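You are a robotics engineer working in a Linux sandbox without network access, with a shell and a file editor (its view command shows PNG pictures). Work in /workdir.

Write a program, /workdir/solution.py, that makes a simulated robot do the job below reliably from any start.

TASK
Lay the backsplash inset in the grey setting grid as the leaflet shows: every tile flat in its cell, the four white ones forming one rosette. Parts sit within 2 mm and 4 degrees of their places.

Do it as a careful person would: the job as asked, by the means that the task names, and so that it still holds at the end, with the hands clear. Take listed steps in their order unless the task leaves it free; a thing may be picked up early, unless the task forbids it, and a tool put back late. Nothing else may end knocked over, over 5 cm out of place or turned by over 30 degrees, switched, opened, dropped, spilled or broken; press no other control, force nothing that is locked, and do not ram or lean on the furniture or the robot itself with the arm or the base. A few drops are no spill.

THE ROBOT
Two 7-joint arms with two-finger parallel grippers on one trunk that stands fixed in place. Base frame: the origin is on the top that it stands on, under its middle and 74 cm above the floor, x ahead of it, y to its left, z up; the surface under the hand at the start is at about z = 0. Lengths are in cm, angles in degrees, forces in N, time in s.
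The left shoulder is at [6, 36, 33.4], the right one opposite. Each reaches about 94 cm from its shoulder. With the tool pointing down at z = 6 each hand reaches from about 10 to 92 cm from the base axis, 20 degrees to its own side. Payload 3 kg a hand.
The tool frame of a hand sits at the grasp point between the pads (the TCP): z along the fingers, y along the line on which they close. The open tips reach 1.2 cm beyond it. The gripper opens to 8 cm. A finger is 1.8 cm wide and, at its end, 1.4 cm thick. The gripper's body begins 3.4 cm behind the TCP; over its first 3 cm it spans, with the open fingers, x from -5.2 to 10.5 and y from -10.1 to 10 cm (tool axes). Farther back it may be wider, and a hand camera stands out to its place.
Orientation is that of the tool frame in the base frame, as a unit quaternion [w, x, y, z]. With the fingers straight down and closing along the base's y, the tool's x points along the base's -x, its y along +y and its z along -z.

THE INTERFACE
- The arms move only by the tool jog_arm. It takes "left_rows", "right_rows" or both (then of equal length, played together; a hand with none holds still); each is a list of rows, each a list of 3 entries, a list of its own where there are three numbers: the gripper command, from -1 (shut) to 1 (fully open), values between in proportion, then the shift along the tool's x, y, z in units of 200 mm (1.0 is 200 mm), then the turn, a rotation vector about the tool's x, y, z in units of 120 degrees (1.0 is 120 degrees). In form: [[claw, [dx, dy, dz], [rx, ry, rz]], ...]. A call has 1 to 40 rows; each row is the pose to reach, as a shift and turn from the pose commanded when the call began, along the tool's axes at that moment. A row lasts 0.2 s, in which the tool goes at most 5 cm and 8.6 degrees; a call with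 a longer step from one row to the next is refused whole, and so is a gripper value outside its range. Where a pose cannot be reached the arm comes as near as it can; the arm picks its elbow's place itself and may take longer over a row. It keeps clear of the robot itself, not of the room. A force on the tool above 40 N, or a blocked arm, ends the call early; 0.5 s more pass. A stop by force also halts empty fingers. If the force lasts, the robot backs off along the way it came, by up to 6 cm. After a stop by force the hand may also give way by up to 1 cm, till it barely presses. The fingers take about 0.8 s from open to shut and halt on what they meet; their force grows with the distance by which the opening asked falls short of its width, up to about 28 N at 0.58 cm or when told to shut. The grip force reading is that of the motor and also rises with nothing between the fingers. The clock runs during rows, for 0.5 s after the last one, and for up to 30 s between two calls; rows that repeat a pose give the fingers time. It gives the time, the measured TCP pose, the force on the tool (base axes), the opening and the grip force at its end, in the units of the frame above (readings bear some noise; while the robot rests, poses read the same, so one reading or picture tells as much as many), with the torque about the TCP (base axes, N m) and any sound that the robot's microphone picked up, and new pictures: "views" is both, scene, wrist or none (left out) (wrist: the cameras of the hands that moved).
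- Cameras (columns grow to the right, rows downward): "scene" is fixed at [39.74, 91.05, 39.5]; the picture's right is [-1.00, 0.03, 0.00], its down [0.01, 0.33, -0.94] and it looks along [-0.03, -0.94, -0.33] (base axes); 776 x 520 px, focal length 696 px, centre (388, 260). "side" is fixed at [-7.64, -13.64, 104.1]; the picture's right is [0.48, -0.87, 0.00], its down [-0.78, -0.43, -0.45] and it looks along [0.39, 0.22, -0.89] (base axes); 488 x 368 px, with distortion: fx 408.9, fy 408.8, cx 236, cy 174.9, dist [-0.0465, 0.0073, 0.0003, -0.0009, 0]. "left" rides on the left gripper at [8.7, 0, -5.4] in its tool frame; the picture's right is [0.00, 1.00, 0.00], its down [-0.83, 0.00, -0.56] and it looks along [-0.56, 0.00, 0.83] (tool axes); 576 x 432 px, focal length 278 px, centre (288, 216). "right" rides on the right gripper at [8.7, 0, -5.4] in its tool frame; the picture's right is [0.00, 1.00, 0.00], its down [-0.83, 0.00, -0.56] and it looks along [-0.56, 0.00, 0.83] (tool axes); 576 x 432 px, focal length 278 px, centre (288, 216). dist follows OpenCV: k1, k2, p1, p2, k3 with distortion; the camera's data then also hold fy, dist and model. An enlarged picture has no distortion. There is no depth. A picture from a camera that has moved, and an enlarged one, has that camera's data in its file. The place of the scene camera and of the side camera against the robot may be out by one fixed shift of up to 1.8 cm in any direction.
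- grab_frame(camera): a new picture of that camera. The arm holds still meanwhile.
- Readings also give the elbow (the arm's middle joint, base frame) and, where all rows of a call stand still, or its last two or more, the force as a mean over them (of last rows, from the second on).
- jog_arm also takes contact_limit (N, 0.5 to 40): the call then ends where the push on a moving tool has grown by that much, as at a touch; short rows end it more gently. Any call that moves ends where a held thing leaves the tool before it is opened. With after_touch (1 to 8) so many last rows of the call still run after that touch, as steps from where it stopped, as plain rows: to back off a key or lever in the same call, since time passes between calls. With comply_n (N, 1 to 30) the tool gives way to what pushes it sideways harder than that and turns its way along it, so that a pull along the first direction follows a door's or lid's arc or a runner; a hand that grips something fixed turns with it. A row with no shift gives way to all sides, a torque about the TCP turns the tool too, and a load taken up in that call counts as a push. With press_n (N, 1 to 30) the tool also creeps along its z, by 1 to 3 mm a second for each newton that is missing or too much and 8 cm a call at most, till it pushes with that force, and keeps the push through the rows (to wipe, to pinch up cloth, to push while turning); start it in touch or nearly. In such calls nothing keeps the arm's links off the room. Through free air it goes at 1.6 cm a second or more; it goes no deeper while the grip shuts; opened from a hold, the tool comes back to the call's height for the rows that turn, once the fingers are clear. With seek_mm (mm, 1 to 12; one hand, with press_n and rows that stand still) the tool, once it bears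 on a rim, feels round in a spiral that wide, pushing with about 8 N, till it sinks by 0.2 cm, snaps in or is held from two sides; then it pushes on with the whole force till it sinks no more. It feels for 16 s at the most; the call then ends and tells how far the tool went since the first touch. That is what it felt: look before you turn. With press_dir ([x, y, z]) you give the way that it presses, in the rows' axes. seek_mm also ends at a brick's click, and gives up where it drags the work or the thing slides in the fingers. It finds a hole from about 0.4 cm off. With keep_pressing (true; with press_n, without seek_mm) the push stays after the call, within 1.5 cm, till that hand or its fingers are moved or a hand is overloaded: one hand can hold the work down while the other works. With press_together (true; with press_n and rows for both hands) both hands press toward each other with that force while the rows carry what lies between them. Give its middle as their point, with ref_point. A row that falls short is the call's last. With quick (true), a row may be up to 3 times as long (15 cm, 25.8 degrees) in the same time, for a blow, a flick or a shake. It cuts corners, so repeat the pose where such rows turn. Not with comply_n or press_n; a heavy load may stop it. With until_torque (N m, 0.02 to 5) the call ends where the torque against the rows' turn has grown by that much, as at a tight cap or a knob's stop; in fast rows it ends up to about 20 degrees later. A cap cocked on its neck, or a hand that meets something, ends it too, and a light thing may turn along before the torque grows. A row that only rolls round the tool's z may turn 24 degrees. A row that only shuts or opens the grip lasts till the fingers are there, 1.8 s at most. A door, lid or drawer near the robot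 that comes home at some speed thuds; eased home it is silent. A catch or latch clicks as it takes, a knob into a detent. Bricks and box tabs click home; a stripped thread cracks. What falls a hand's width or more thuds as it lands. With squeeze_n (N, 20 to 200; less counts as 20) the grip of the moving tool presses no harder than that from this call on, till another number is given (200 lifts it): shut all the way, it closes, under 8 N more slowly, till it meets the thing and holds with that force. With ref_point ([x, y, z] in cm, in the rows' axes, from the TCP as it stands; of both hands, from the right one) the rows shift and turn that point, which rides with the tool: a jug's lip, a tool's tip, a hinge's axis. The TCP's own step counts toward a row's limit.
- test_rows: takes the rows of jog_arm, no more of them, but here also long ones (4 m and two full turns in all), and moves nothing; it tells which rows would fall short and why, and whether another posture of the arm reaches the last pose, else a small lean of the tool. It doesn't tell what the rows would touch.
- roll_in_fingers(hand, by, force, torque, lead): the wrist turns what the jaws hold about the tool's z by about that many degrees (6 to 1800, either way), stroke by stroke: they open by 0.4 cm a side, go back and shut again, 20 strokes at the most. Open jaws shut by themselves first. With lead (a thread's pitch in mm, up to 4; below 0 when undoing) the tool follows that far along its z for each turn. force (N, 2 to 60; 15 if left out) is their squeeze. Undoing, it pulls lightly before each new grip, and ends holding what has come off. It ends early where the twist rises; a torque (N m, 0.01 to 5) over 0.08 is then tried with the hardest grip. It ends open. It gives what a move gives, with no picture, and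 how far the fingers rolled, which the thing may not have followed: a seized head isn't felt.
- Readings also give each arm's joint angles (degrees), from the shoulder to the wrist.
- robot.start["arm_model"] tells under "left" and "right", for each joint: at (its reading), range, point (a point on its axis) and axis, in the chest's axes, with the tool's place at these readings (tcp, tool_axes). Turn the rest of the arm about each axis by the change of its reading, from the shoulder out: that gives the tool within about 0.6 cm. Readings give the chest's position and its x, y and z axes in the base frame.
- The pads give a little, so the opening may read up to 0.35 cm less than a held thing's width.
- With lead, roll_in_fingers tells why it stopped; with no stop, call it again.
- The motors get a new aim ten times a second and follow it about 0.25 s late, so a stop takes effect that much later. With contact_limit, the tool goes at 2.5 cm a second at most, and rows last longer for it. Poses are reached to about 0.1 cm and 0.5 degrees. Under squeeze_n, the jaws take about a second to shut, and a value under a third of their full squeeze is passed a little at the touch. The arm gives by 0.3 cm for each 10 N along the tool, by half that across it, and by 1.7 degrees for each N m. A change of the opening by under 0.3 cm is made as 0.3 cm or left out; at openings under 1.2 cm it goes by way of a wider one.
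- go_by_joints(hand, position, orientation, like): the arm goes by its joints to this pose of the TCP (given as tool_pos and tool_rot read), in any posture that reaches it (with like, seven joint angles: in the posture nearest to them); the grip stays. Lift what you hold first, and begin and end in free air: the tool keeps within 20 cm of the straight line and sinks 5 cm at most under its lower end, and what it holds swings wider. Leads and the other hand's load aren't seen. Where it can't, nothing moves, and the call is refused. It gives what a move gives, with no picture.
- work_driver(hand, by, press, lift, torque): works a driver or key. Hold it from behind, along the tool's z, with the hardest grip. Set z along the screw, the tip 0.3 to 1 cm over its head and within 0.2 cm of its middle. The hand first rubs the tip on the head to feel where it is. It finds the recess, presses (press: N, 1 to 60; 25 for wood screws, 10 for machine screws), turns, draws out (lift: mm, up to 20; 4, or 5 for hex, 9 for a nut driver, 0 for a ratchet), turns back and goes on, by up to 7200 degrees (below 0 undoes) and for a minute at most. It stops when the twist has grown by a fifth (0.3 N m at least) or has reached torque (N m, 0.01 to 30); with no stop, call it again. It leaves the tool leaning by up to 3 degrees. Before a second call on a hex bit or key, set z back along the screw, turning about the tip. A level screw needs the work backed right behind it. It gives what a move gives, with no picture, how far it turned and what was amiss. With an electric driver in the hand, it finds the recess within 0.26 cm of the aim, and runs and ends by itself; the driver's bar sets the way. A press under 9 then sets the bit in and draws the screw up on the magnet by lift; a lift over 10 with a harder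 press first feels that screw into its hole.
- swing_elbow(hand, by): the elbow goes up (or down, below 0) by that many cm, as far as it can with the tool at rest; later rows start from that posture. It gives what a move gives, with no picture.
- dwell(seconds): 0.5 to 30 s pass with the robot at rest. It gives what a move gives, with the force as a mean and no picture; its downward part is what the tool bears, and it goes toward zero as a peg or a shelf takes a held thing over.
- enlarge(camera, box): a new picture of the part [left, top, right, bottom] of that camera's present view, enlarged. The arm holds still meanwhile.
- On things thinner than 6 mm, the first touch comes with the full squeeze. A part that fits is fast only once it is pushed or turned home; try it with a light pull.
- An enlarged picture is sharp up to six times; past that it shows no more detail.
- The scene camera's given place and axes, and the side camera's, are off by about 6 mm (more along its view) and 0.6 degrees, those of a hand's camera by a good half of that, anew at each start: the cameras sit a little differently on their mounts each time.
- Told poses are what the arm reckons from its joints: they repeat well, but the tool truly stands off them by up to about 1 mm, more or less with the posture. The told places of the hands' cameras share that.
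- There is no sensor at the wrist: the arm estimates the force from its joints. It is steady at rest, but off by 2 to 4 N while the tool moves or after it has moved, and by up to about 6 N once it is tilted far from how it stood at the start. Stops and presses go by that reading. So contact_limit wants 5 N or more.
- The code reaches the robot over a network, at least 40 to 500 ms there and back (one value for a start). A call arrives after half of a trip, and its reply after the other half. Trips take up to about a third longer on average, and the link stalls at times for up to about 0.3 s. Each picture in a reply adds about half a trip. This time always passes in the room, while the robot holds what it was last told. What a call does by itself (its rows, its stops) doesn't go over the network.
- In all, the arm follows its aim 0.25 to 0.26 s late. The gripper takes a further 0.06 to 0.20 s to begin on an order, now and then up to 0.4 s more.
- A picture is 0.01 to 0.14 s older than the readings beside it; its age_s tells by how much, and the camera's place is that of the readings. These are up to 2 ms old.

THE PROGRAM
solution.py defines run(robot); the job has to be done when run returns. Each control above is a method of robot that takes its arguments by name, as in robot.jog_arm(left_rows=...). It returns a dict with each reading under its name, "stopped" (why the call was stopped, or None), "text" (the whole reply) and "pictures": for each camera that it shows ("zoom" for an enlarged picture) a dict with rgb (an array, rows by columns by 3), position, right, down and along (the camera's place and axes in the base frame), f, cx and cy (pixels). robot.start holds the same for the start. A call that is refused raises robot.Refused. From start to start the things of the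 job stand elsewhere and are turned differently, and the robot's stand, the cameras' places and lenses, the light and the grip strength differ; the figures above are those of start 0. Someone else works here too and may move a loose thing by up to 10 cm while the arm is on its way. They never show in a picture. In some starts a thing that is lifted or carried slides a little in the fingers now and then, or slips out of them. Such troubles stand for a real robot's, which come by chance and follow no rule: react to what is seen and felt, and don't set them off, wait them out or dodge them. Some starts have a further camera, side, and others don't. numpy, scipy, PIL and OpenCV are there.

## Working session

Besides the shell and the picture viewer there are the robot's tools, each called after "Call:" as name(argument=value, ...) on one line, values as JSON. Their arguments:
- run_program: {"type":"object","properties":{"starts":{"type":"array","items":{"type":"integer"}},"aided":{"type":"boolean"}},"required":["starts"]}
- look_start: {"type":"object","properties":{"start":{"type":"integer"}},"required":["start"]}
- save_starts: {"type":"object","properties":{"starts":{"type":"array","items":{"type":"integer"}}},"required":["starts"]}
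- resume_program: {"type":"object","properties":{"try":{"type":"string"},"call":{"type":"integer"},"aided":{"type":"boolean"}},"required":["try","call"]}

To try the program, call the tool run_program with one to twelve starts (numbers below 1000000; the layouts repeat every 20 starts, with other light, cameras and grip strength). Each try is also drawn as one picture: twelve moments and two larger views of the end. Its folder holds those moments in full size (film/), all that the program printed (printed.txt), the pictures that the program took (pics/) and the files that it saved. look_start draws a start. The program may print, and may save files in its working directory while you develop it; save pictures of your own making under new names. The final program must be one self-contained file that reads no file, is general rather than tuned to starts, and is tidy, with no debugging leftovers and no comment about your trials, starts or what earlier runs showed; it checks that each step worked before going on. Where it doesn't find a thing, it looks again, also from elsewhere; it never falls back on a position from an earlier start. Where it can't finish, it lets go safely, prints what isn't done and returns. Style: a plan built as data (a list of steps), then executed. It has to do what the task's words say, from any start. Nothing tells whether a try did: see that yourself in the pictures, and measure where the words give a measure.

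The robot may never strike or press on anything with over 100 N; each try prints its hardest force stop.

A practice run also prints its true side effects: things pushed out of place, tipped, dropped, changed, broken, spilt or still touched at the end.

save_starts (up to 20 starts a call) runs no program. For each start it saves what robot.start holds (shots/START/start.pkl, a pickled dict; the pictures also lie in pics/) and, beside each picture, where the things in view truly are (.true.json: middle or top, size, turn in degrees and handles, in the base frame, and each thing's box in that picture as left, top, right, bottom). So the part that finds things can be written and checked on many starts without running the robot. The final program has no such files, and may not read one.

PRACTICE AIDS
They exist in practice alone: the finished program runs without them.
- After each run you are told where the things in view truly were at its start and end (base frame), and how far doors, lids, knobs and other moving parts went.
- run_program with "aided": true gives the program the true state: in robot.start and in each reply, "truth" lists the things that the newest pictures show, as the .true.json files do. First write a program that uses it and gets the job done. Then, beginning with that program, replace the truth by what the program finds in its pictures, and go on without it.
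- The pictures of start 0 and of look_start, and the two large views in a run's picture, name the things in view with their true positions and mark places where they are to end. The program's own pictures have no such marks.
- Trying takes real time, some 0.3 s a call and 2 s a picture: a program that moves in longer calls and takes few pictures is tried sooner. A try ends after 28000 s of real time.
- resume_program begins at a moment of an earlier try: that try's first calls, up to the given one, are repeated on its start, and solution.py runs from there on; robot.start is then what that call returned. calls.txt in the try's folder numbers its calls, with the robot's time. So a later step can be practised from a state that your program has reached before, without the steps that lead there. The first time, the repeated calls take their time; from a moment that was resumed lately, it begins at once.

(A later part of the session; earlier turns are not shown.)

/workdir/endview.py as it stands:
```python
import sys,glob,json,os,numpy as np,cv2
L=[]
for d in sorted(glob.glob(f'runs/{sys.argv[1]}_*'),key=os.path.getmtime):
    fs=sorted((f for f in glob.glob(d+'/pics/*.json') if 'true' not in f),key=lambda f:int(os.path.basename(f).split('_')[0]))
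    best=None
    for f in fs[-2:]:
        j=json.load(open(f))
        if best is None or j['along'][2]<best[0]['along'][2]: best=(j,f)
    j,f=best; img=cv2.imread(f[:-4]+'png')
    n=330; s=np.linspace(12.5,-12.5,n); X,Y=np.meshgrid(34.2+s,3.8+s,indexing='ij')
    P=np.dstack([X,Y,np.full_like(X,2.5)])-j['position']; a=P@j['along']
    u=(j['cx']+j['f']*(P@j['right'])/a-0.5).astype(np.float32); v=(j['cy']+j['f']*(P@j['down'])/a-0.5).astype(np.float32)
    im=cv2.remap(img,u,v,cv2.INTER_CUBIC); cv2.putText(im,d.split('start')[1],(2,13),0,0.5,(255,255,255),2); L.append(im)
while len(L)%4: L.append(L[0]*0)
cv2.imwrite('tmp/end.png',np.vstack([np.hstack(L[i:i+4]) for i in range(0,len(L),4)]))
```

View /workdir/tmp/end.png

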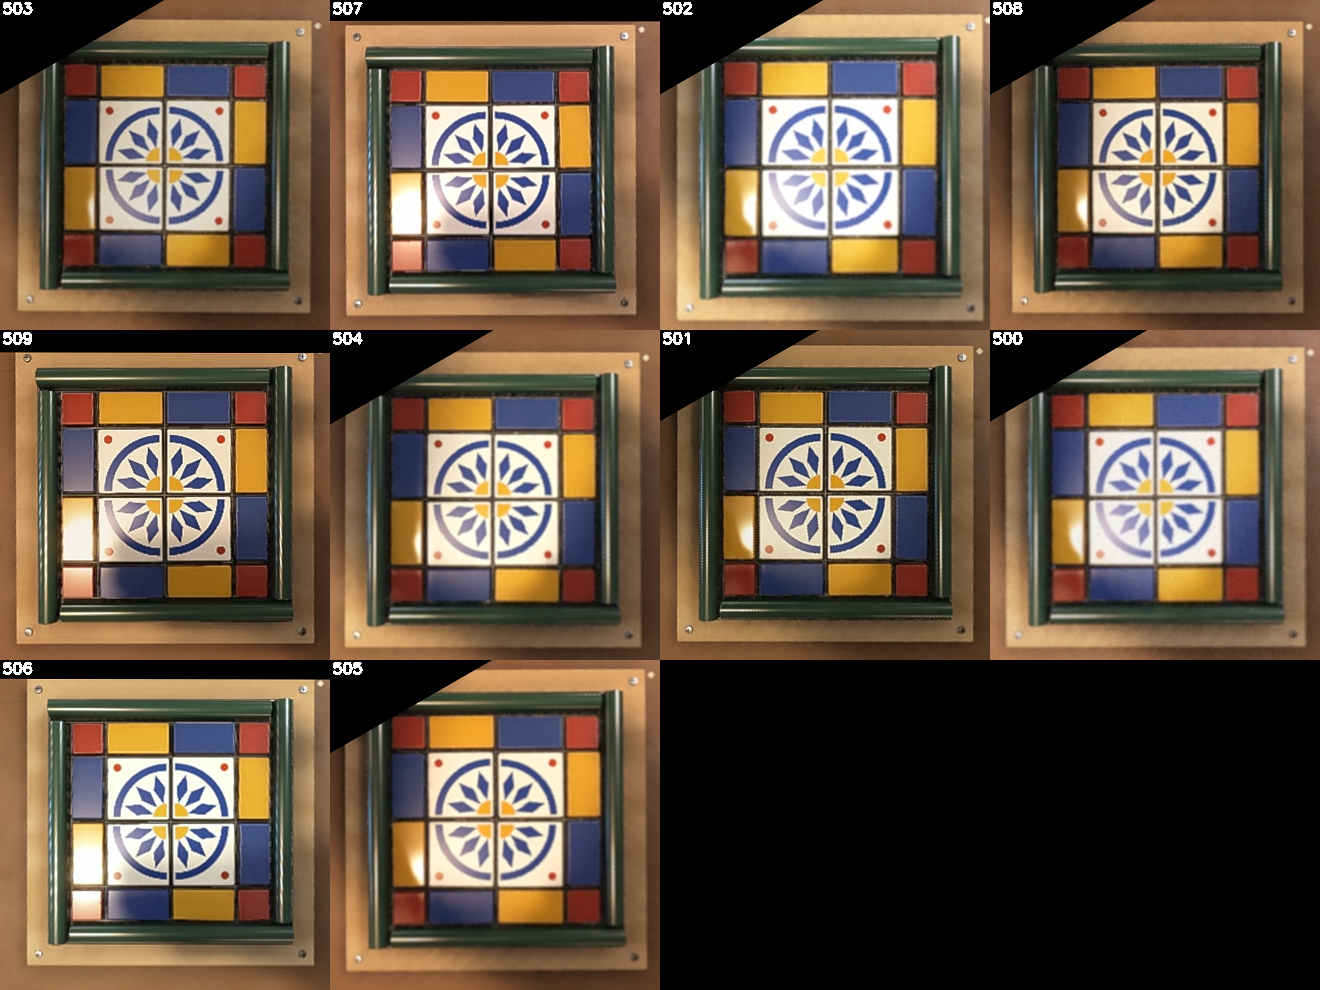

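Call:
run_program(starts=[510,511,512,513,514,515,516,517,518,519])

```text
start 510: the program ran to its end; ended at 822 s after 594 calls; force stops 0; side effects: none; picture: runs/057_start510/film.png
truly, at the start (base frame, cm): rosette tile middle [12.1, 12.9, 0.5], turned -9.0 degrees; blue border tile middle [24.5, -12.0, 0.5], turned 14.0 degrees; yellow border tile middle [16.1, -5.7, 0.5], turned 8.0 degrees; red corner tile middle [17.2, 37.8, 0.5], turned -100.0 degrees; green pencil trim middle [42.4, 30.2, 0.8], turned -91.0 degrees; rosette tile middle [19.3, 30.4, 0.5], turned -107.0 degrees; blue border tile middle [19.2, -19.4, 0.5], turned 6.0 degrees; yellow border tile middle [19.6, -24.7, 0.5], turned 25.0 degrees; red corner tile middle [27.7, 35.1, 0.5], turned -93.0 degrees; green pencil trim middle [47.6, 27.1, 0.8], turned -85.0 degrees; rosette tile middle [24.5, 22.0, 0.5], turned 158.0 degrees; blue border tile middle [30.9, -17.0, 0.5], turned 4.0 degrees; yellow border tile middle [33.5, -12.4, 0.5], turned 6.0 degrees; red corner tile middle [37.9, 38.2, 0.5], turned -106.0 degrees; green pencil trim middle [41.4, -25.0, 0.8], turned -93.0 degrees; rosette tile middle [34.0, 30.0, 0.5], turned -121.0 degrees
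truly, at the end (base frame, cm): rosette tile middle [31.6, 1.2, 2.0], turned -90.0 degrees; blue border tile middle [36.8, 10.3, 2.0], turned 0.0 degrees; yellow border tile middle [27.7, 1.2, 2.0], turned 90.0 degrees; red corner tile middle [40.7, -2.8, 2.0], turned -90.0 degrees; green pencil trim middle [33.3, 12.5, 2.3], turned 0.0 degrees; rosette tile middle [36.8, 1.2, 2.0], turned 0.0 degrees; blue border tile middle [27.7, 6.4, 2.0], turned -90.0 degrees; yellow border tile middle [40.7, 6.4, 2.0], turned 90.0 degrees; red corner tile middle [27.7, -2.7, 2.0], turned -90.0 degrees; green pencil trim middle [25.4, 2.9, 2.3], turned -90.0 degrees; rosette tile middle [36.7, 6.4, 2.0], turned 90.0 degrees; blue border tile middle [40.7, 1.2, 2.0], turned 90.0 degrees; yellow border tile middle [36.7, -2.7, 2.0], turned 0.0 degrees; red corner tile middle [40.7, 10.4, 2.0], turned -180.0 degrees; green pencil trim middle [43.0, 4.7, 2.3], turned -90.0 degrees; rosette tile middle [31.6, 6.3, 2.0], turned -180.0 degrees
While trying to lay trim 2: the right arm stopped: stopped in row 2 (right hand): the held thing left the tool; the commanded pose is now the measured one.
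The inset is laid.

start 511: the program ran to its end; ended at 991 s after 589 calls; force stops 0; side effects: none; picture: runs/057_start511/film.png
truly, at the start (base frame, cm): rosette tile middle [19.8, 17.9, 0.5], turned 31.0 degrees; blue border tile middle [17.4, -10.6, 0.5], turned -20.0 degrees; yellow border tile middle [24.8, -18.6, 0.5], turned -8.0 degrees; red corner tile middle [10.5, 24.5, 0.5], turned -112.0 degrees; green pencil trim middle [43.8, 27.1, 0.8], turned -88.0 degrees; rosette tile middle [16.7, 29.1, 0.5], turned -108.0 degrees; blue border tile middle [12.6, -17.0, 0.5], turned 29.0 degrees; yellow border tile middle [22.5, -27.9, 0.5], turned 10.0 degrees; red corner tile middle [31.7, 31.0, 0.5], turned -90.0 degrees; green pencil trim middle [47.2, 26.4, 0.8], turned -90.0 degrees; rosette tile middle [31.8, 21.5, 0.5], turned -158.0 degrees; blue border tile middle [32.5, -18.8, 0.5], turned 2.0 degrees; yellow border tile middle [29.9, -11.0, 0.5], turned 3.0 degrees; red corner tile middle [40.8, 39.0, 0.5], turned -94.0 degrees; green pencil trim middle [38.6, -22.3, 0.8], turned -96.0 degrees; rosette tile middle [24.0, 30.6, 0.5], turned -95.0 degrees
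truly, at the end (base frame, cm): rosette tile middle [36.8, 6.3, 2.0], turned 90.0 degrees; blue border tile middle [36.8, 10.3, 2.0], turned 0.0 degrees; yellow border tile middle [31.6, 10.4, 2.0], turned 0.0 degrees; red corner tile middle [40.7, -2.7, 2.0], turned -90.0 degrees; green pencil trim middle [25.4, 2.9, 2.3], turned -90.0 degrees; rosette tile middle [36.8, 1.2, 2.0], turned 0.0 degrees; blue border tile middle [27.6, 6.4, 2.0], turned -90.0 degrees; yellow border tile middle [40.7, 6.4, 2.0], turned 90.0 degrees; red corner tile middle [27.7, -2.7, 2.0], turned -90.0 degrees; green pencil trim middle [35.1, -5.0, 2.3], turned 180.0 degrees; rosette tile middle [31.7, 6.4, 2.0], turned 180.0 degrees; blue border tile middle [40.8, 1.2, 2.0], turned 90.0 degrees; yellow border tile middle [36.8, -2.8, 2.0], turned 0.0 degrees; red corner tile middle [40.7, 10.3, 2.0], turned -180.0 degrees; green pencil trim middle [33.3, 12.6, 2.3], turned 0.0 degrees; rosette tile middle [31.7, 1.2, 2.0], turned -90.0 degrees
While trying to lay yellow 4: the yellow part is not where it was seen.
The inset is laid.

start 512: the program ran to its end; ended at 858 s after 548 calls; force stops 0; side effects: none; picture: runs/057_start512/film.png
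truly, at the start (base frame, cm): rosette tile middle [16.2, 14.8, 0.5], turned 25.0 degrees; blue border tile middle [14.0, -4.6, 0.5], turned -15.0 degrees; yellow border tile middle [22.9, -15.3, 0.5], turned 13.0 degrees; red corner tile middle [20.8, 37.2, 0.5], turned -116.0 degrees; green pencil trim middle [43.2, 31.0, 0.8], turned -87.0 degrees; rosette tile middle [10.4, 24.3, 0.5], turned -79.0 degrees; blue border tile middle [16.9, -21.6, 0.5], turned -5.0 degrees; yellow border tile middle [23.0, -27.9, 0.5], turned -24.0 degrees; red corner tile middle [21.1, 27.6, 0.5], turned -131.0 degrees; green pencil trim middle [48.8, 29.3, 0.8], turned -89.0 degrees; rosette tile middle [26.4, 21.4, 0.5], turned 169.0 degrees; blue border tile middle [41.1, -11.6, 0.5], turned -4.0 degrees; yellow border tile middle [31.2, -17.3, 0.5], turned -16.0 degrees; red corner tile middle [25.5, 32.9, 0.5], turned -94.0 degrees; green pencil trim middle [40.8, -26.1, 0.8], turned -83.0 degrees; rosette tile middle [37.2, 29.7, 0.5], turned -71.0 degrees
truly, at the end (base frame, cm): rosette tile middle [31.6, 1.2, 2.0], turned -90.0 degrees; blue border tile middle [31.6, -2.7, 2.0], turned 0.0 degrees; yellow border tile middle [27.6, 1.2, 2.0], turned 90.0 degrees; red corner tile middle [40.7, -2.8, 2.0], turned -180.0 degrees; green pencil trim middle [33.4, 12.6, 2.3], turned 0.0 degrees; rosette tile middle [36.8, 1.2, 2.0], turned 0.0 degrees; blue border tile middle [27.7, 6.4, 2.0], turned -90.0 degrees; yellow border tile middle [36.8, -2.7, 2.0], turned -1.0 degrees; red corner tile middle [27.6, 10.4, 2.0], turned 180.0 degrees; green pencil trim middle [25.5, 2.9, 2.3], turned -90.0 degrees; rosette tile middle [36.8, 6.4, 2.0], turned 90.0 degrees; blue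 border tile middle [40.8, 1.2, 2.0], turned 90.0 degrees; yellow border tile middle [31.6, 10.3, 2.0], turned 0.0 degrees; red corner tile middle [27.7, -2.7, 2.0], turned -180.0 degrees; green pencil trim middle [43.0, 4.7, 2.3], turned -90.0 degrees; rosette tile middle [31.6, 6.4, 2.0], turned 180.0 degrees
The inset is laid.

start 513: the program ran to its end; ended at 914 s after 576 calls; force stops 0; side effects: none; picture: runs/057_start513/film.png
truly, at the start (base frame, cm): rosette tile middle [16.8, 16.4, 0.5], turned -22.0 degrees; blue border tile middle [11.6, -2.4, 0.5], turned 7.0 degrees; yellow border tile middle [12.4, -15.9, 0.5], turned -39.0 degrees; red corner tile middle [13.1, 26.1, 0.5], turned -94.0 degrees; green pencil trim middle [43.4, 26.2, 0.8], turned -95.0 degrees; rosette tile middle [21.1, 25.2, 0.5], turned -114.0 degrees; blue border tile middle [20.9, -22.2, 0.5], turned 14.0 degrees; yellow border tile middle [15.9, -27.7, 0.5], turned 7.0 degrees; red corner tile middle [24.3, 38.2, 0.5], turned -110.0 degrees; green pencil trim middle [48.4, 30.2, 0.8], turned -88.0 degrees; rosette tile middle [29.8, 21.8, 0.5], turned 172.0 degrees; blue border tile middle [28.6, -17.6, 0.5], turned -21.0 degrees; yellow border tile middle [22.8, -11.5, 0.5], turned 1.0 degrees; red corner tile middle [38.0, 37.7, 0.5], turned -86.0 degrees; green pencil trim middle [40.3, -24.0, 0.8], turned -86.0 degrees; rosette tile middle [32.1, 30.7, 0.5], turned -109.0 degrees
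truly, at the end (base frame, cm): rosette tile middle [31.6, 6.4, 2.0], turned -180.0 degrees; blue border tile middle [31.6, -2.8, 2.0], turned 0.0 degrees; yellow border tile middle [31.6, 10.3, 2.0], turned -1.0 degrees; red corner tile middle [40.8, -2.7, 2.0], turned -89.0 degrees; green pencil trim middle [25.4, 2.9, 2.3], turned -90.0 degrees; rosette tile middle [36.8, 1.3, 2.0], turned 0.0 degrees; blue border tile middle [27.6, 6.4, 2.0], turned 90.0 degrees; yellow border tile middle [36.7, -2.8, 2.0], turned 0.0 degrees; red corner tile middle [27.7, -2.7, 2.0], turned 180.0 degrees; green pencil trim middle [35.1, -5.0, 2.3], turned 180.0 degrees; rosette tile middle [36.8, 6.4, 2.0], turned 89.0 degrees; blue border tile middle [40.8, 1.3, 2.0], turned -90.0 degrees; yellow border tile middle [27.7, 1.2, 2.0], turned -90.0 degrees; red corner tile middle [27.6, 10.3, 2.0], turned -89.0 degrees; green pencil trim middle [33.3, 12.6, 2.3], turned 0.0 degrees; rosette tile middle [31.7, 1.3, 2.0], turned -90.0 degrees
The inset is laid.

start 514: the program ran to its end; ended at 878 s after 576 calls; force stops 0; side effects: none; picture: runs/057_start514/film.png
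truly, at the start (base frame, cm): rosette tile middle [17.4, 22.0, 0.5], turned 22.0 degrees; blue border tile middle [15.9, 0.5, 0.5], turned 4.0 degrees; yellow border tile middle [16.7, -8.2, 0.5], turned -26.0 degrees; red corner tile middle [25.6, 30.2, 0.5], turned -86.0 degrees; green pencil trim middle [42.5, 28.8, 0.8], turned -94.0 degrees; rosette tile middle [17.3, 31.3, 0.5], turned -87.0 degrees; blue border tile middle [25.4, -21.2, 0.5], turned 7.0 degrees; yellow border tile middle [16.6, -24.2, 0.5], turned 34.0 degrees; red corner tile middle [37.5, 29.9, 0.5], turned -109.0 degrees; green pencil trim middle [48.4, 29.6, 0.8], turned -90.0 degrees; rosette tile middle [25.0, 22.2, 0.5], turned 166.0 degrees; blue border tile middle [35.2, -17.5, 0.5], turned -17.0 degrees; yellow border tile middle [32.0, -12.7, 0.5], turned -2.0 degrees; red corner tile middle [31.2, 29.6, 0.5], turned -101.0 degrees; green pencil trim middle [41.4, -19.5, 0.8], turned -97.0 degrees; rosette tile middle [32.1, 22.3, 0.5], turned -94.0 degrees
truly, at the end (base frame, cm): rosette tile middle [31.6, 1.3, 2.0], turned -90.0 degrees; blue border tile middle [31.6, -2.8, 2.0], turned 0.0 degrees; yellow border tile middle [27.7, 1.2, 2.0], turned -91.0 degrees; red corner tile middle [40.7, -2.7, 2.0], turned -180.0 degrees; green pencil trim middle [25.4, 2.9, 2.3], turned -90.0 degrees; rosette tile middle [36.8, 1.2, 2.0], turned 0.0 degrees; blue border tile middle [36.8, 10.4, 2.0], turned 0.0 degrees; yellow border tile middle [36.8, -2.8, 2.0], turned 0.0 degrees; red corner tile middle [27.6, -2.7, 2.0], turned -90.0 degrees; green pencil trim middle [35.0, -5.0, 2.3], turned 180.0 degrees; rosette tile middle [36.8, 6.4, 2.0], turned 90.0 degrees; blue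 border tile middle [40.7, 1.3, 2.0], turned 91.0 degrees; yellow border tile middle [31.6, 10.3, 2.0], turned 0.0 degrees; red corner tile middle [27.7, 10.3, 2.0], turned -90.0 degrees; green pencil trim middle [43.0, 4.7, 2.3], turned -90.0 degrees; rosette tile middle [31.6, 6.4, 2.0], turned -180.0 degrees
While trying to lay rosette 4: the fingers closed to 0.0 cm on the trim part.
The inset is laid.

start 515: the program ran to its end; ended at 824 s after 554 calls; force stops 0; side effects: none; picture: runs/057_start515/film.png
truly, at the start (base frame, cm): rosette tile middle [20.2, 18.9, 0.5], turned 27.0 degrees; blue border tile middle [22.2, -12.5, 0.5], turned 16.0 degrees; yellow border tile middle [17.3, -18.0, 0.5], turned -19.0 degrees; red corner tile middle [17.9, 37.1, 0.5], turned -73.0 degrees; green pencil trim middle [44.0, 27.9, 0.8], turned -95.0 degrees; rosette tile middle [20.7, 29.0, 0.5], turned -101.0 degrees; blue border tile middle [16.4, -25.3, 0.5], turned 24.0 degrees; yellow border tile middle [23.7, -28.8, 0.5], turned -4.0 degrees; red corner tile middle [29.8, 37.7, 0.5], turned -80.0 degrees; green pencil trim middle [48.0, 28.8, 0.8], turned -90.0 degrees; rosette tile middle [28.9, 21.4, 0.5], turned 162.0 degrees; blue border tile middle [31.7, -18.1, 0.5], turned -3.0 degrees; yellow border tile middle [30.4, -12.1, 0.5], turned -17.0 degrees; red corner tile middle [39.2, 30.3, 0.5], turned -121.0 degrees; green pencil trim middle [41.6, -25.6, 0.8], turned -91.0 degrees; rosette tile middle [32.5, 29.1, 0.5], turned -82.0 degrees
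truly, at the end (base frame, cm): rosette tile middle [31.6, 1.2, 2.0], turned -90.0 degrees; blue border tile middle [27.6, 6.4, 2.0], turned -90.0 degrees; yellow border tile middle [36.8, -2.7, 2.0], turned -1.0 degrees; red corner tile middle [40.7, -2.7, 2.0], turned -90.0 degrees; green pencil trim middle [25.4, 2.9, 2.3], turned -90.0 degrees; rosette tile middle [36.8, 1.2, 2.0], turned 0.0 degrees; blue border tile middle [31.7, -2.8, 2.0], turned 0.0 degrees; yellow border tile middle [27.6, 1.2, 2.0], turned 90.0 degrees; red corner tile middle [27.7, -2.7, 2.0], turned -89.0 degrees; green pencil trim middle [35.1, -4.9, 2.3], turned 0.0 degrees; rosette tile middle [36.8, 6.4, 2.0], turned 90.0 degrees; blue border tile middle [40.8, 1.3, 2.0], turned 90.0 degrees; yellow border tile middle [31.6, 10.3, 2.0], turned 0.0 degrees; red corner tile middle [27.6, 10.3, 2.0], turned 180.0 degrees; green pencil trim middle [43.0, 4.7, 2.3], turned -90.0 degrees; rosette tile middle [31.6, 6.4, 2.0], turned -179.0 degrees
The inset is laid.

start 516: the program ran to its end; ended at 898 s after 610 calls; force stops 0; side effects: none; picture: runs/057_start516/film.png
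truly, at the start (base frame, cm): rosette tile middle [18.8, 19.1, 0.5], turned 18.0 degrees; blue border tile middle [14.3, -0.3, 0.5], turned -29.0 degrees; yellow border tile middle [25.6, -12.0, 0.5], turned -14.0 degrees; red corner tile middle [9.4, 24.8, 0.5], turned -56.0 degrees; green pencil trim middle [42.6, 29.4, 0.8], turned -89.0 degrees; rosette tile middle [17.4, 30.6, 0.5], turned -77.0 degrees; blue border tile middle [23.9, -21.2, 0.5], turned 26.0 degrees; yellow border tile middle [17.0, -25.9, 0.5], turned -38.0 degrees; red corner tile middle [35.6, 32.3, 0.5], turned -83.0 degrees; green pencil trim middle [47.6, 26.7, 0.8], turned -90.0 degrees; rosette tile middle [31.0, 22.9, 0.5], turned 174.0 degrees; blue border tile middle [32.9, -18.3, 0.5], turned 2.0 degrees; yellow border tile middle [32.6, -12.1, 0.5], turned -14.0 degrees; red corner tile middle [27.1, 38.2, 0.5], turned -108.0 degrees; green pencil trim middle [40.3, -22.3, 0.8], turned -80.0 degrees; rosette tile middle [26.0, 29.9, 0.5], turned -77.0 degrees
truly, at the end (base frame, cm): rosette tile middle [31.6, 1.3, 2.0], turned -90.0 degrees; blue border tile middle [31.6, -2.7, 2.0], turned 0.0 degrees; yellow border tile middle [31.6, 10.3, 2.0], turned 1.0 degrees; red corner tile middle [40.8, -2.7, 2.0], turned -180.0 degrees; green pencil trim middle [25.4, 2.9, 2.3], turned -90.0 degrees; rosette tile middle [36.8, 1.2, 2.0], turned 0.0 degrees; blue border tile middle [36.8, 10.3, 2.0], turned 0.0 degrees; yellow border tile middle [36.8, -2.7, 2.0], turned 0.0 degrees; red corner tile middle [27.7, 10.4, 2.0], turned -89.0 degrees; green pencil trim middle [35.1, -5.0, 2.3], turned -180.0 degrees; rosette tile middle [36.8, 6.4, 2.0], turned 90.0 degrees; blue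 border tile middle [40.7, 1.3, 2.0], turned 90.0 degrees; yellow border tile middle [27.6, 1.2, 2.0], turned -90.0 degrees; red corner tile middle [27.6, -2.7, 2.0], turned 180.0 degrees; green pencil trim middle [33.3, 12.6, 2.3], turned 0.0 degrees; rosette tile middle [31.7, 6.4, 2.0], turned -180.0 degrees
While trying to lay trim 1: the trim part does not lie flat in its cell.
While trying to lay trim 3: the trim part is not where it was seen.
The inset is laid.

start 517: the program ran to its end; ended at 997 s after 576 calls; force stops 1, the hardest at 40 N; side effects: none; picture: runs/057_start517/film.png
truly, at the start (base frame, cm): rosette tile middle [17.3, 13.6, 0.5], turned -2.0 degrees; blue border tile middle [17.6, -5.8, 0.5], turned 18.0 degrees; yellow border tile middle [14.2, -15.9, 0.5], turned 11.0 degrees; red corner tile middle [17.6, 37.6, 0.5], turned -123.0 degrees; green pencil trim middle [43.8, 28.8, 0.8], turned -90.0 degrees; rosette tile middle [21.6, 27.0, 0.5], turned -109.0 degrees; blue border tile middle [25.1, -15.4, 0.5], turned 14.0 degrees; yellow border tile middle [15.4, -27.5, 0.5], turned -35.0 degrees; red corner tile middle [28.1, 32.3, 0.5], turned -59.0 degrees; green pencil trim middle [52.1, 31.4, 0.8], turned -98.0 degrees; rosette tile middle [32.8, 20.7, 0.5], turned 179.0 degrees; blue border tile middle [33.2, -17.6, 0.5], turned 2.0 degrees; yellow border tile middle [33.3, -12.5, 0.5], turned -16.0 degrees; red corner tile middle [26.9, 38.6, 0.5], turned -85.0 degrees; green pencil trim middle [40.5, -19.8, 0.8], turned -84.0 degrees; rosette tile middle [36.3, 30.6, 0.5], turned -71.0 degrees
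truly, at the end (base frame, cm): rosette tile middle [36.8, 6.4, 2.0], turned 90.0 degrees; blue border tile middle [36.8, 10.3, 2.0], turned -1.0 degrees; yellow border tile middle [40.7, 6.4, 2.0], turned 90.0 degrees; red corner tile middle [40.7, -2.7, 2.0], turned 180.0 degrees; green pencil trim middle [25.4, 2.9, 2.3], turned -90.0 degrees; rosette tile middle [36.8, 1.2, 2.0], turned 0.0 degrees; blue border tile middle [27.6, 6.4, 2.0], turned -90.0 degrees; yellow border tile middle [36.7, -2.7, 2.0], turned 0.0 degrees; red corner tile middle [27.7, 10.4, 2.0], turned -90.0 degrees; green pencil trim middle [35.1, -4.9, 2.3], turned -180.0 degrees; rosette tile middle [31.6, 6.4, 2.0], turned -180.0 degrees; blue border tile middle [40.7, 1.2, 2.0], turned 90.0 degrees; yellow border tile middle [31.6, 10.3, 2.0], turned 0.0 degrees; red corner tile middle [27.6, -2.7, 2.0], turned -180.0 degrees; green pencil trim middle [33.3, 12.6, 2.3], turned 0.0 degrees; rosette tile middle [31.6, 1.3, 2.0], turned -90.0 degrees
While trying to lay yellow 3: the fingers closed to 0.0 cm on the yellow part.
The inset is laid.

start 518: the program ran to its end; ended at 999 s after 611 calls; force stops 0; side effects: none; picture: runs/057_start518/film.png
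truly, at the start (base frame, cm): rosette tile middle [22.4, 20.7, 0.5], turned -21.0 degrees; blue border tile middle [20.6, -12.0, 0.5], turned -16.0 degrees; yellow border tile middle [20.6, -17.7, 0.5], turned -12.0 degrees; red corner tile middle [21.3, 38.4, 0.5], turned -104.0 degrees; green pencil trim middle [43.1, 26.8, 0.8], turned -99.0 degrees; rosette tile middle [16.7, 28.9, 0.5], turned -107.0 degrees; blue border tile middle [17.5, -22.9, 0.5], turned 5.0 degrees; yellow border tile middle [26.5, -34.3, 0.5], turned -9.0 degrees; red corner tile middle [35.1, 31.1, 0.5], turned -83.0 degrees; green pencil trim middle [48.0, 29.2, 0.8], turned -90.0 degrees; rosette tile middle [32.1, 21.5, 0.5], turned -168.0 degrees; blue border tile middle [30.5, -19.2, 0.5], turned -1.0 degrees; yellow border tile middle [28.9, -11.7, 0.5], turned -8.0 degrees; red corner tile middle [36.0, 37.1, 0.5], turned -55.0 degrees; green pencil trim middle [39.6, -19.4, 0.8], turned -84.0 degrees; rosette tile middle [29.7, 29.7, 0.5], turned -88.0 degrees
truly, at the end (base frame, cm): rosette tile middle [31.7, 6.3, 2.0], turned 180.0 degrees; blue border tile middle [36.8, 10.3, 2.0], turned 0.0 degrees; yellow border tile middle [27.7, 1.2, 2.0], turned 90.0 degrees; red corner tile middle [40.7, -2.8, 2.0], turned 180.0 degrees; green pencil trim middle [43.0, 4.7, 2.3], turned -90.0 degrees; rosette tile middle [36.8, 1.2, 2.0], turned 0.0 degrees; blue border tile middle [31.6, -2.8, 2.0], turned 0.0 degrees; yellow border tile middle [36.7, -2.7, 2.0], turned 0.0 degrees; red corner tile middle [27.7, 10.3, 2.0], turned -90.0 degrees; green pencil trim middle [35.1, -5.0, 2.3], turned -180.0 degrees; rosette tile middle [36.8, 6.4, 2.0], turned 90.0 degrees;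 blue border tile middle [27.6, 6.4, 2.0], turned -90.0 degrees; yellow border tile middle [31.6, 10.4, 2.0], turned 0.0 degrees; red corner tile middle [27.6, -2.7, 2.0], turned 180.0 degrees; green pencil trim middle [33.3, 12.6, 2.3], turned 0.0 degrees; rosette tile middle [31.6, 1.3, 2.0], turned -90.0 degrees
While trying to lay yellow 3: the yellow part is not where it was seen.
The inset is laid.

start 519: the program ran to its end; ended at 804 s after 541 calls; force stops 0; side effects: none; picture: runs/057_start519/film.png
truly, at the start (base frame, cm): rosette tile middle [14.6, 20.5, 0.5], turned -24.0 degrees; blue border tile middle [19.6, -12.0, 0.5], turned 10.0 degrees; yellow border tile middle [12.7, -13.4, 0.5], turned 24.0 degrees; red corner tile middle [23.3, 37.5, 0.5], turned -81.0 degrees; green pencil trim middle [42.0, 27.6, 0.8], turned -90.0 degrees; rosette tile middle [19.1, 31.4, 0.5], turned -95.0 degrees; blue border tile middle [17.4, -21.0, 0.5], turned 29.0 degrees; yellow border tile middle [29.4, -34.3, 0.5], turned 2.0 degrees; red corner tile middle [29.1, 36.9, 0.5], turned -99.0 degrees; green pencil trim middle [48.2, 29.3, 0.8], turned -86.0 degrees; rosette tile middle [27.0, 20.8, 0.5], turned 172.0 degrees; blue border tile middle [34.0, -18.2, 0.5], turned -7.0 degrees; yellow border tile middle [29.0, -12.5, 0.5], turned -4.0 degrees; red corner tile middle [37.3, 29.0, 0.5], turned -56.0 degrees; green pencil trim middle [41.1, -21.1, 0.8], turned -90.0 degrees; rosette tile middle [30.8, 29.6, 0.5], turned -96.0 degrees
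truly, at the end (base frame, cm): rosette tile middle [31.6, 6.4, 2.0], turned -180.0 degrees; blue border tile middle [36.7, 10.3, 2.0], turned 0.0 degrees; yellow border tile middle [36.8, -2.7, 2.0], turned -180.0 degrees; red corner tile middle [27.7, -2.7, 2.0], turned -179.0 degrees; green pencil trim middle [43.0, 4.7, 2.3], turned -90.0 degrees; rosette tile middle [36.7, 1.2, 2.0], turned 0.0 degrees; blue border tile middle [27.7, 6.4, 2.0], turned 90.0 degrees; yellow border tile middle [27.7, 1.2, 2.0], turned -91.0 degrees; red corner tile middle [40.7, -2.7, 2.0], turned -90.0 degrees; green pencil trim middle [25.4, 3.0, 2.3], turned -90.0 degrees; rosette tile middle [36.8, 6.4, 2.0], turned 90.0 degrees; blue border tile middle [40.8, 1.2, 2.0], turned 90.0 degrees; yellow border tile middle [31.6, 10.3, 2.0], turned 0.0 degrees; red corner tile middle [40.7, 10.4, 2.0], turned -90.0 degrees; green pencil trim middle [33.4, 12.6, 2.3], turned 0.0 degrees; rosette tile middle [31.6, 1.2, 2.0], turned -90.0 degrees
While trying to lay red 1: the red part is not where it was seen.
The inset is laid.
```

```bash
cd /workdir; md5sum solution.py runs/057_start510/solution.py runs/056_start500/solution.py; python3 endview.py 057; cat runs/057_start517/printed.txt
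```

```text
1a19ed32587d4735e7941067d8b0e5dc  solution.py
1a19ed32587d4735e7941067d8b0e5dc  runs/057_start510/solution.py
1a19ed32587d4735e7941067d8b0e5dc  runs/056_start500/solution.py
While trying to lay yellow 3: the fingers closed to 0.0 cm on the yellow part.
The inset is laid.
```

View /workdir/tmp/end.png

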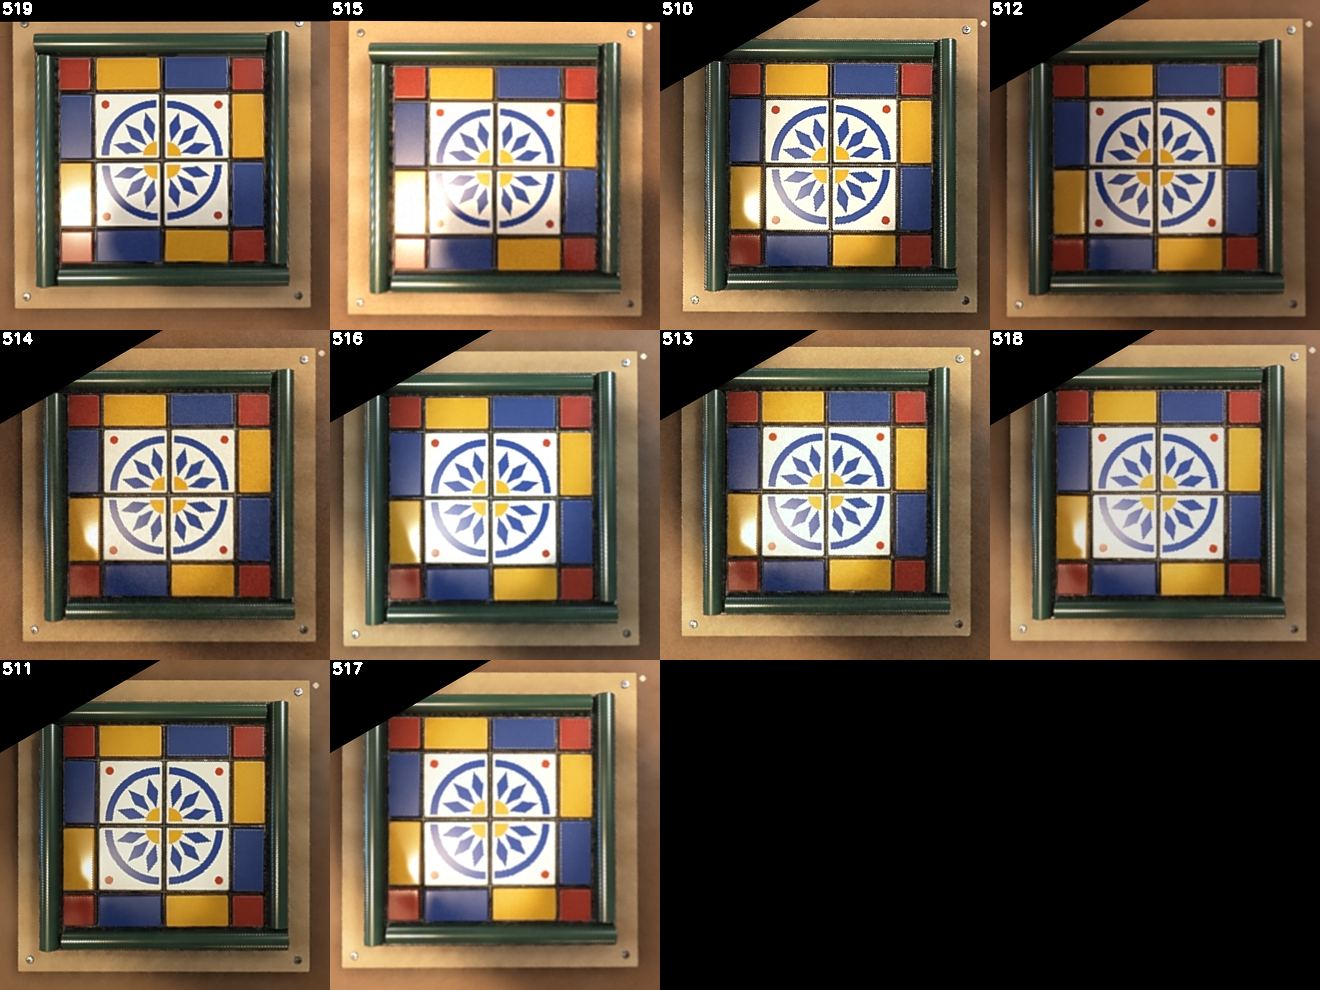

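View /workdir/runs/057_start517/film.png

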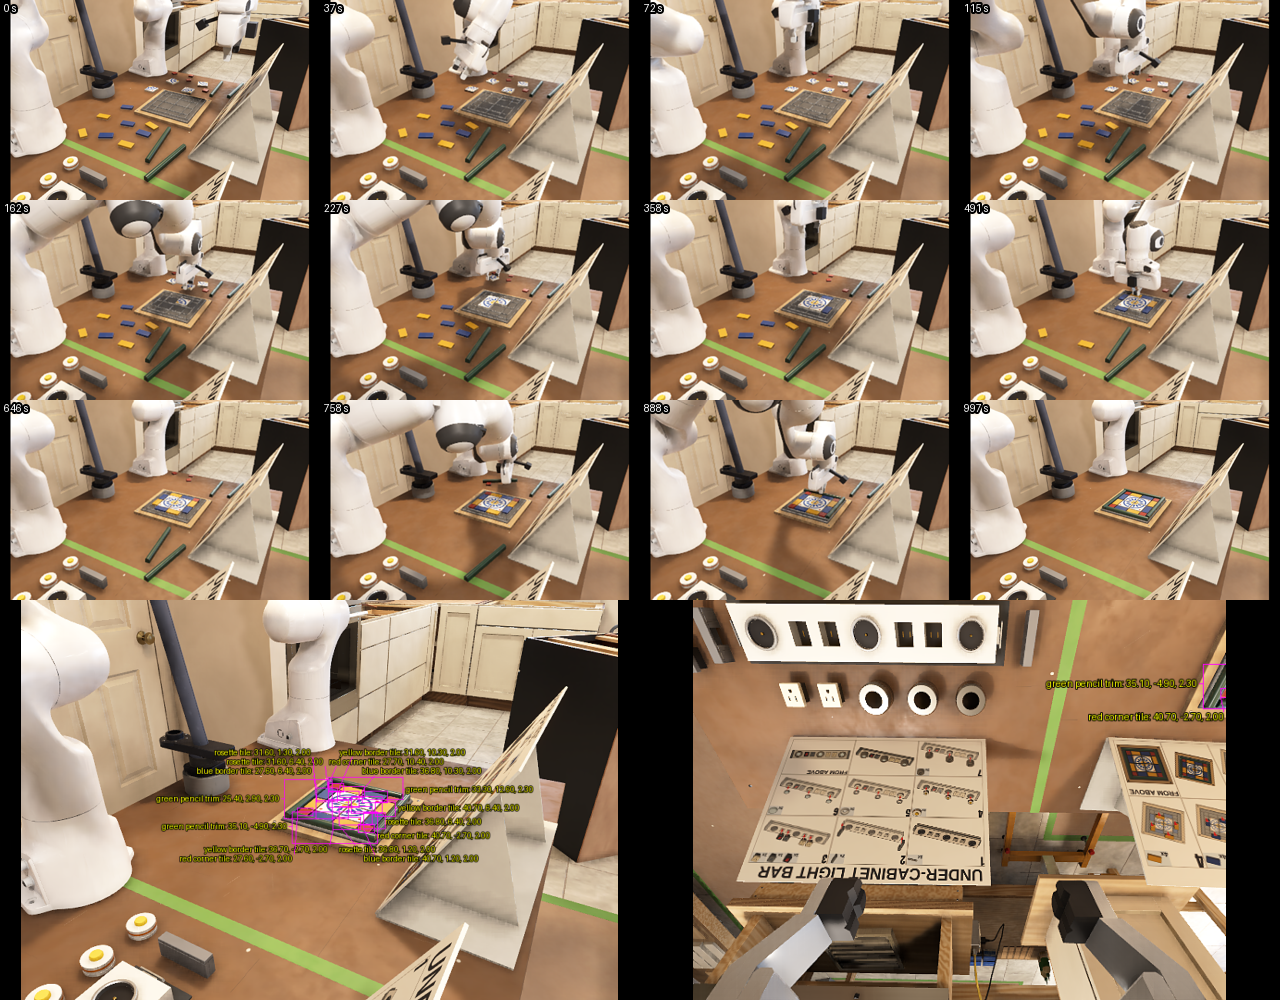

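```bash
cd /workdir && cat src/*.py | cmp - solution.py && echo "clean build"; grep -n -i -E 'open\(|pickle|truth|debug|trial|hooks' solution.py; grep -n 'print(' solution.py | grep -v rosette_print; awk 'length>120' solution.py | wc -l; cat runs/056_*/printed.txt runs/057_*/printed.txt | sed -E 's/While trying to [a-z]+ [a-z]+ [0-9]: //; s/(rosette|blue|yellow|red|trim) part/part/; s/row [0-9]+/row/' | sort | uniq -c
```

```text
clean build
1261:                print(f"While trying to {step.name}: {trouble}.")
1780:            print("Not done:", ", ".join(step.name for step in plan[done:-1] or plan[-1:]))
1782:    print("The inset is laid.")
0
     20 The inset is laid.
      2 the fingers closed to 0.0 cm on the part.
      2 the part does not lie flat in its cell.
      5 the part is not where it was seen.
      2 the right arm stopped: stopped in row (right hand): the held thing left the tool; the commanded pose is now the measured one.
```

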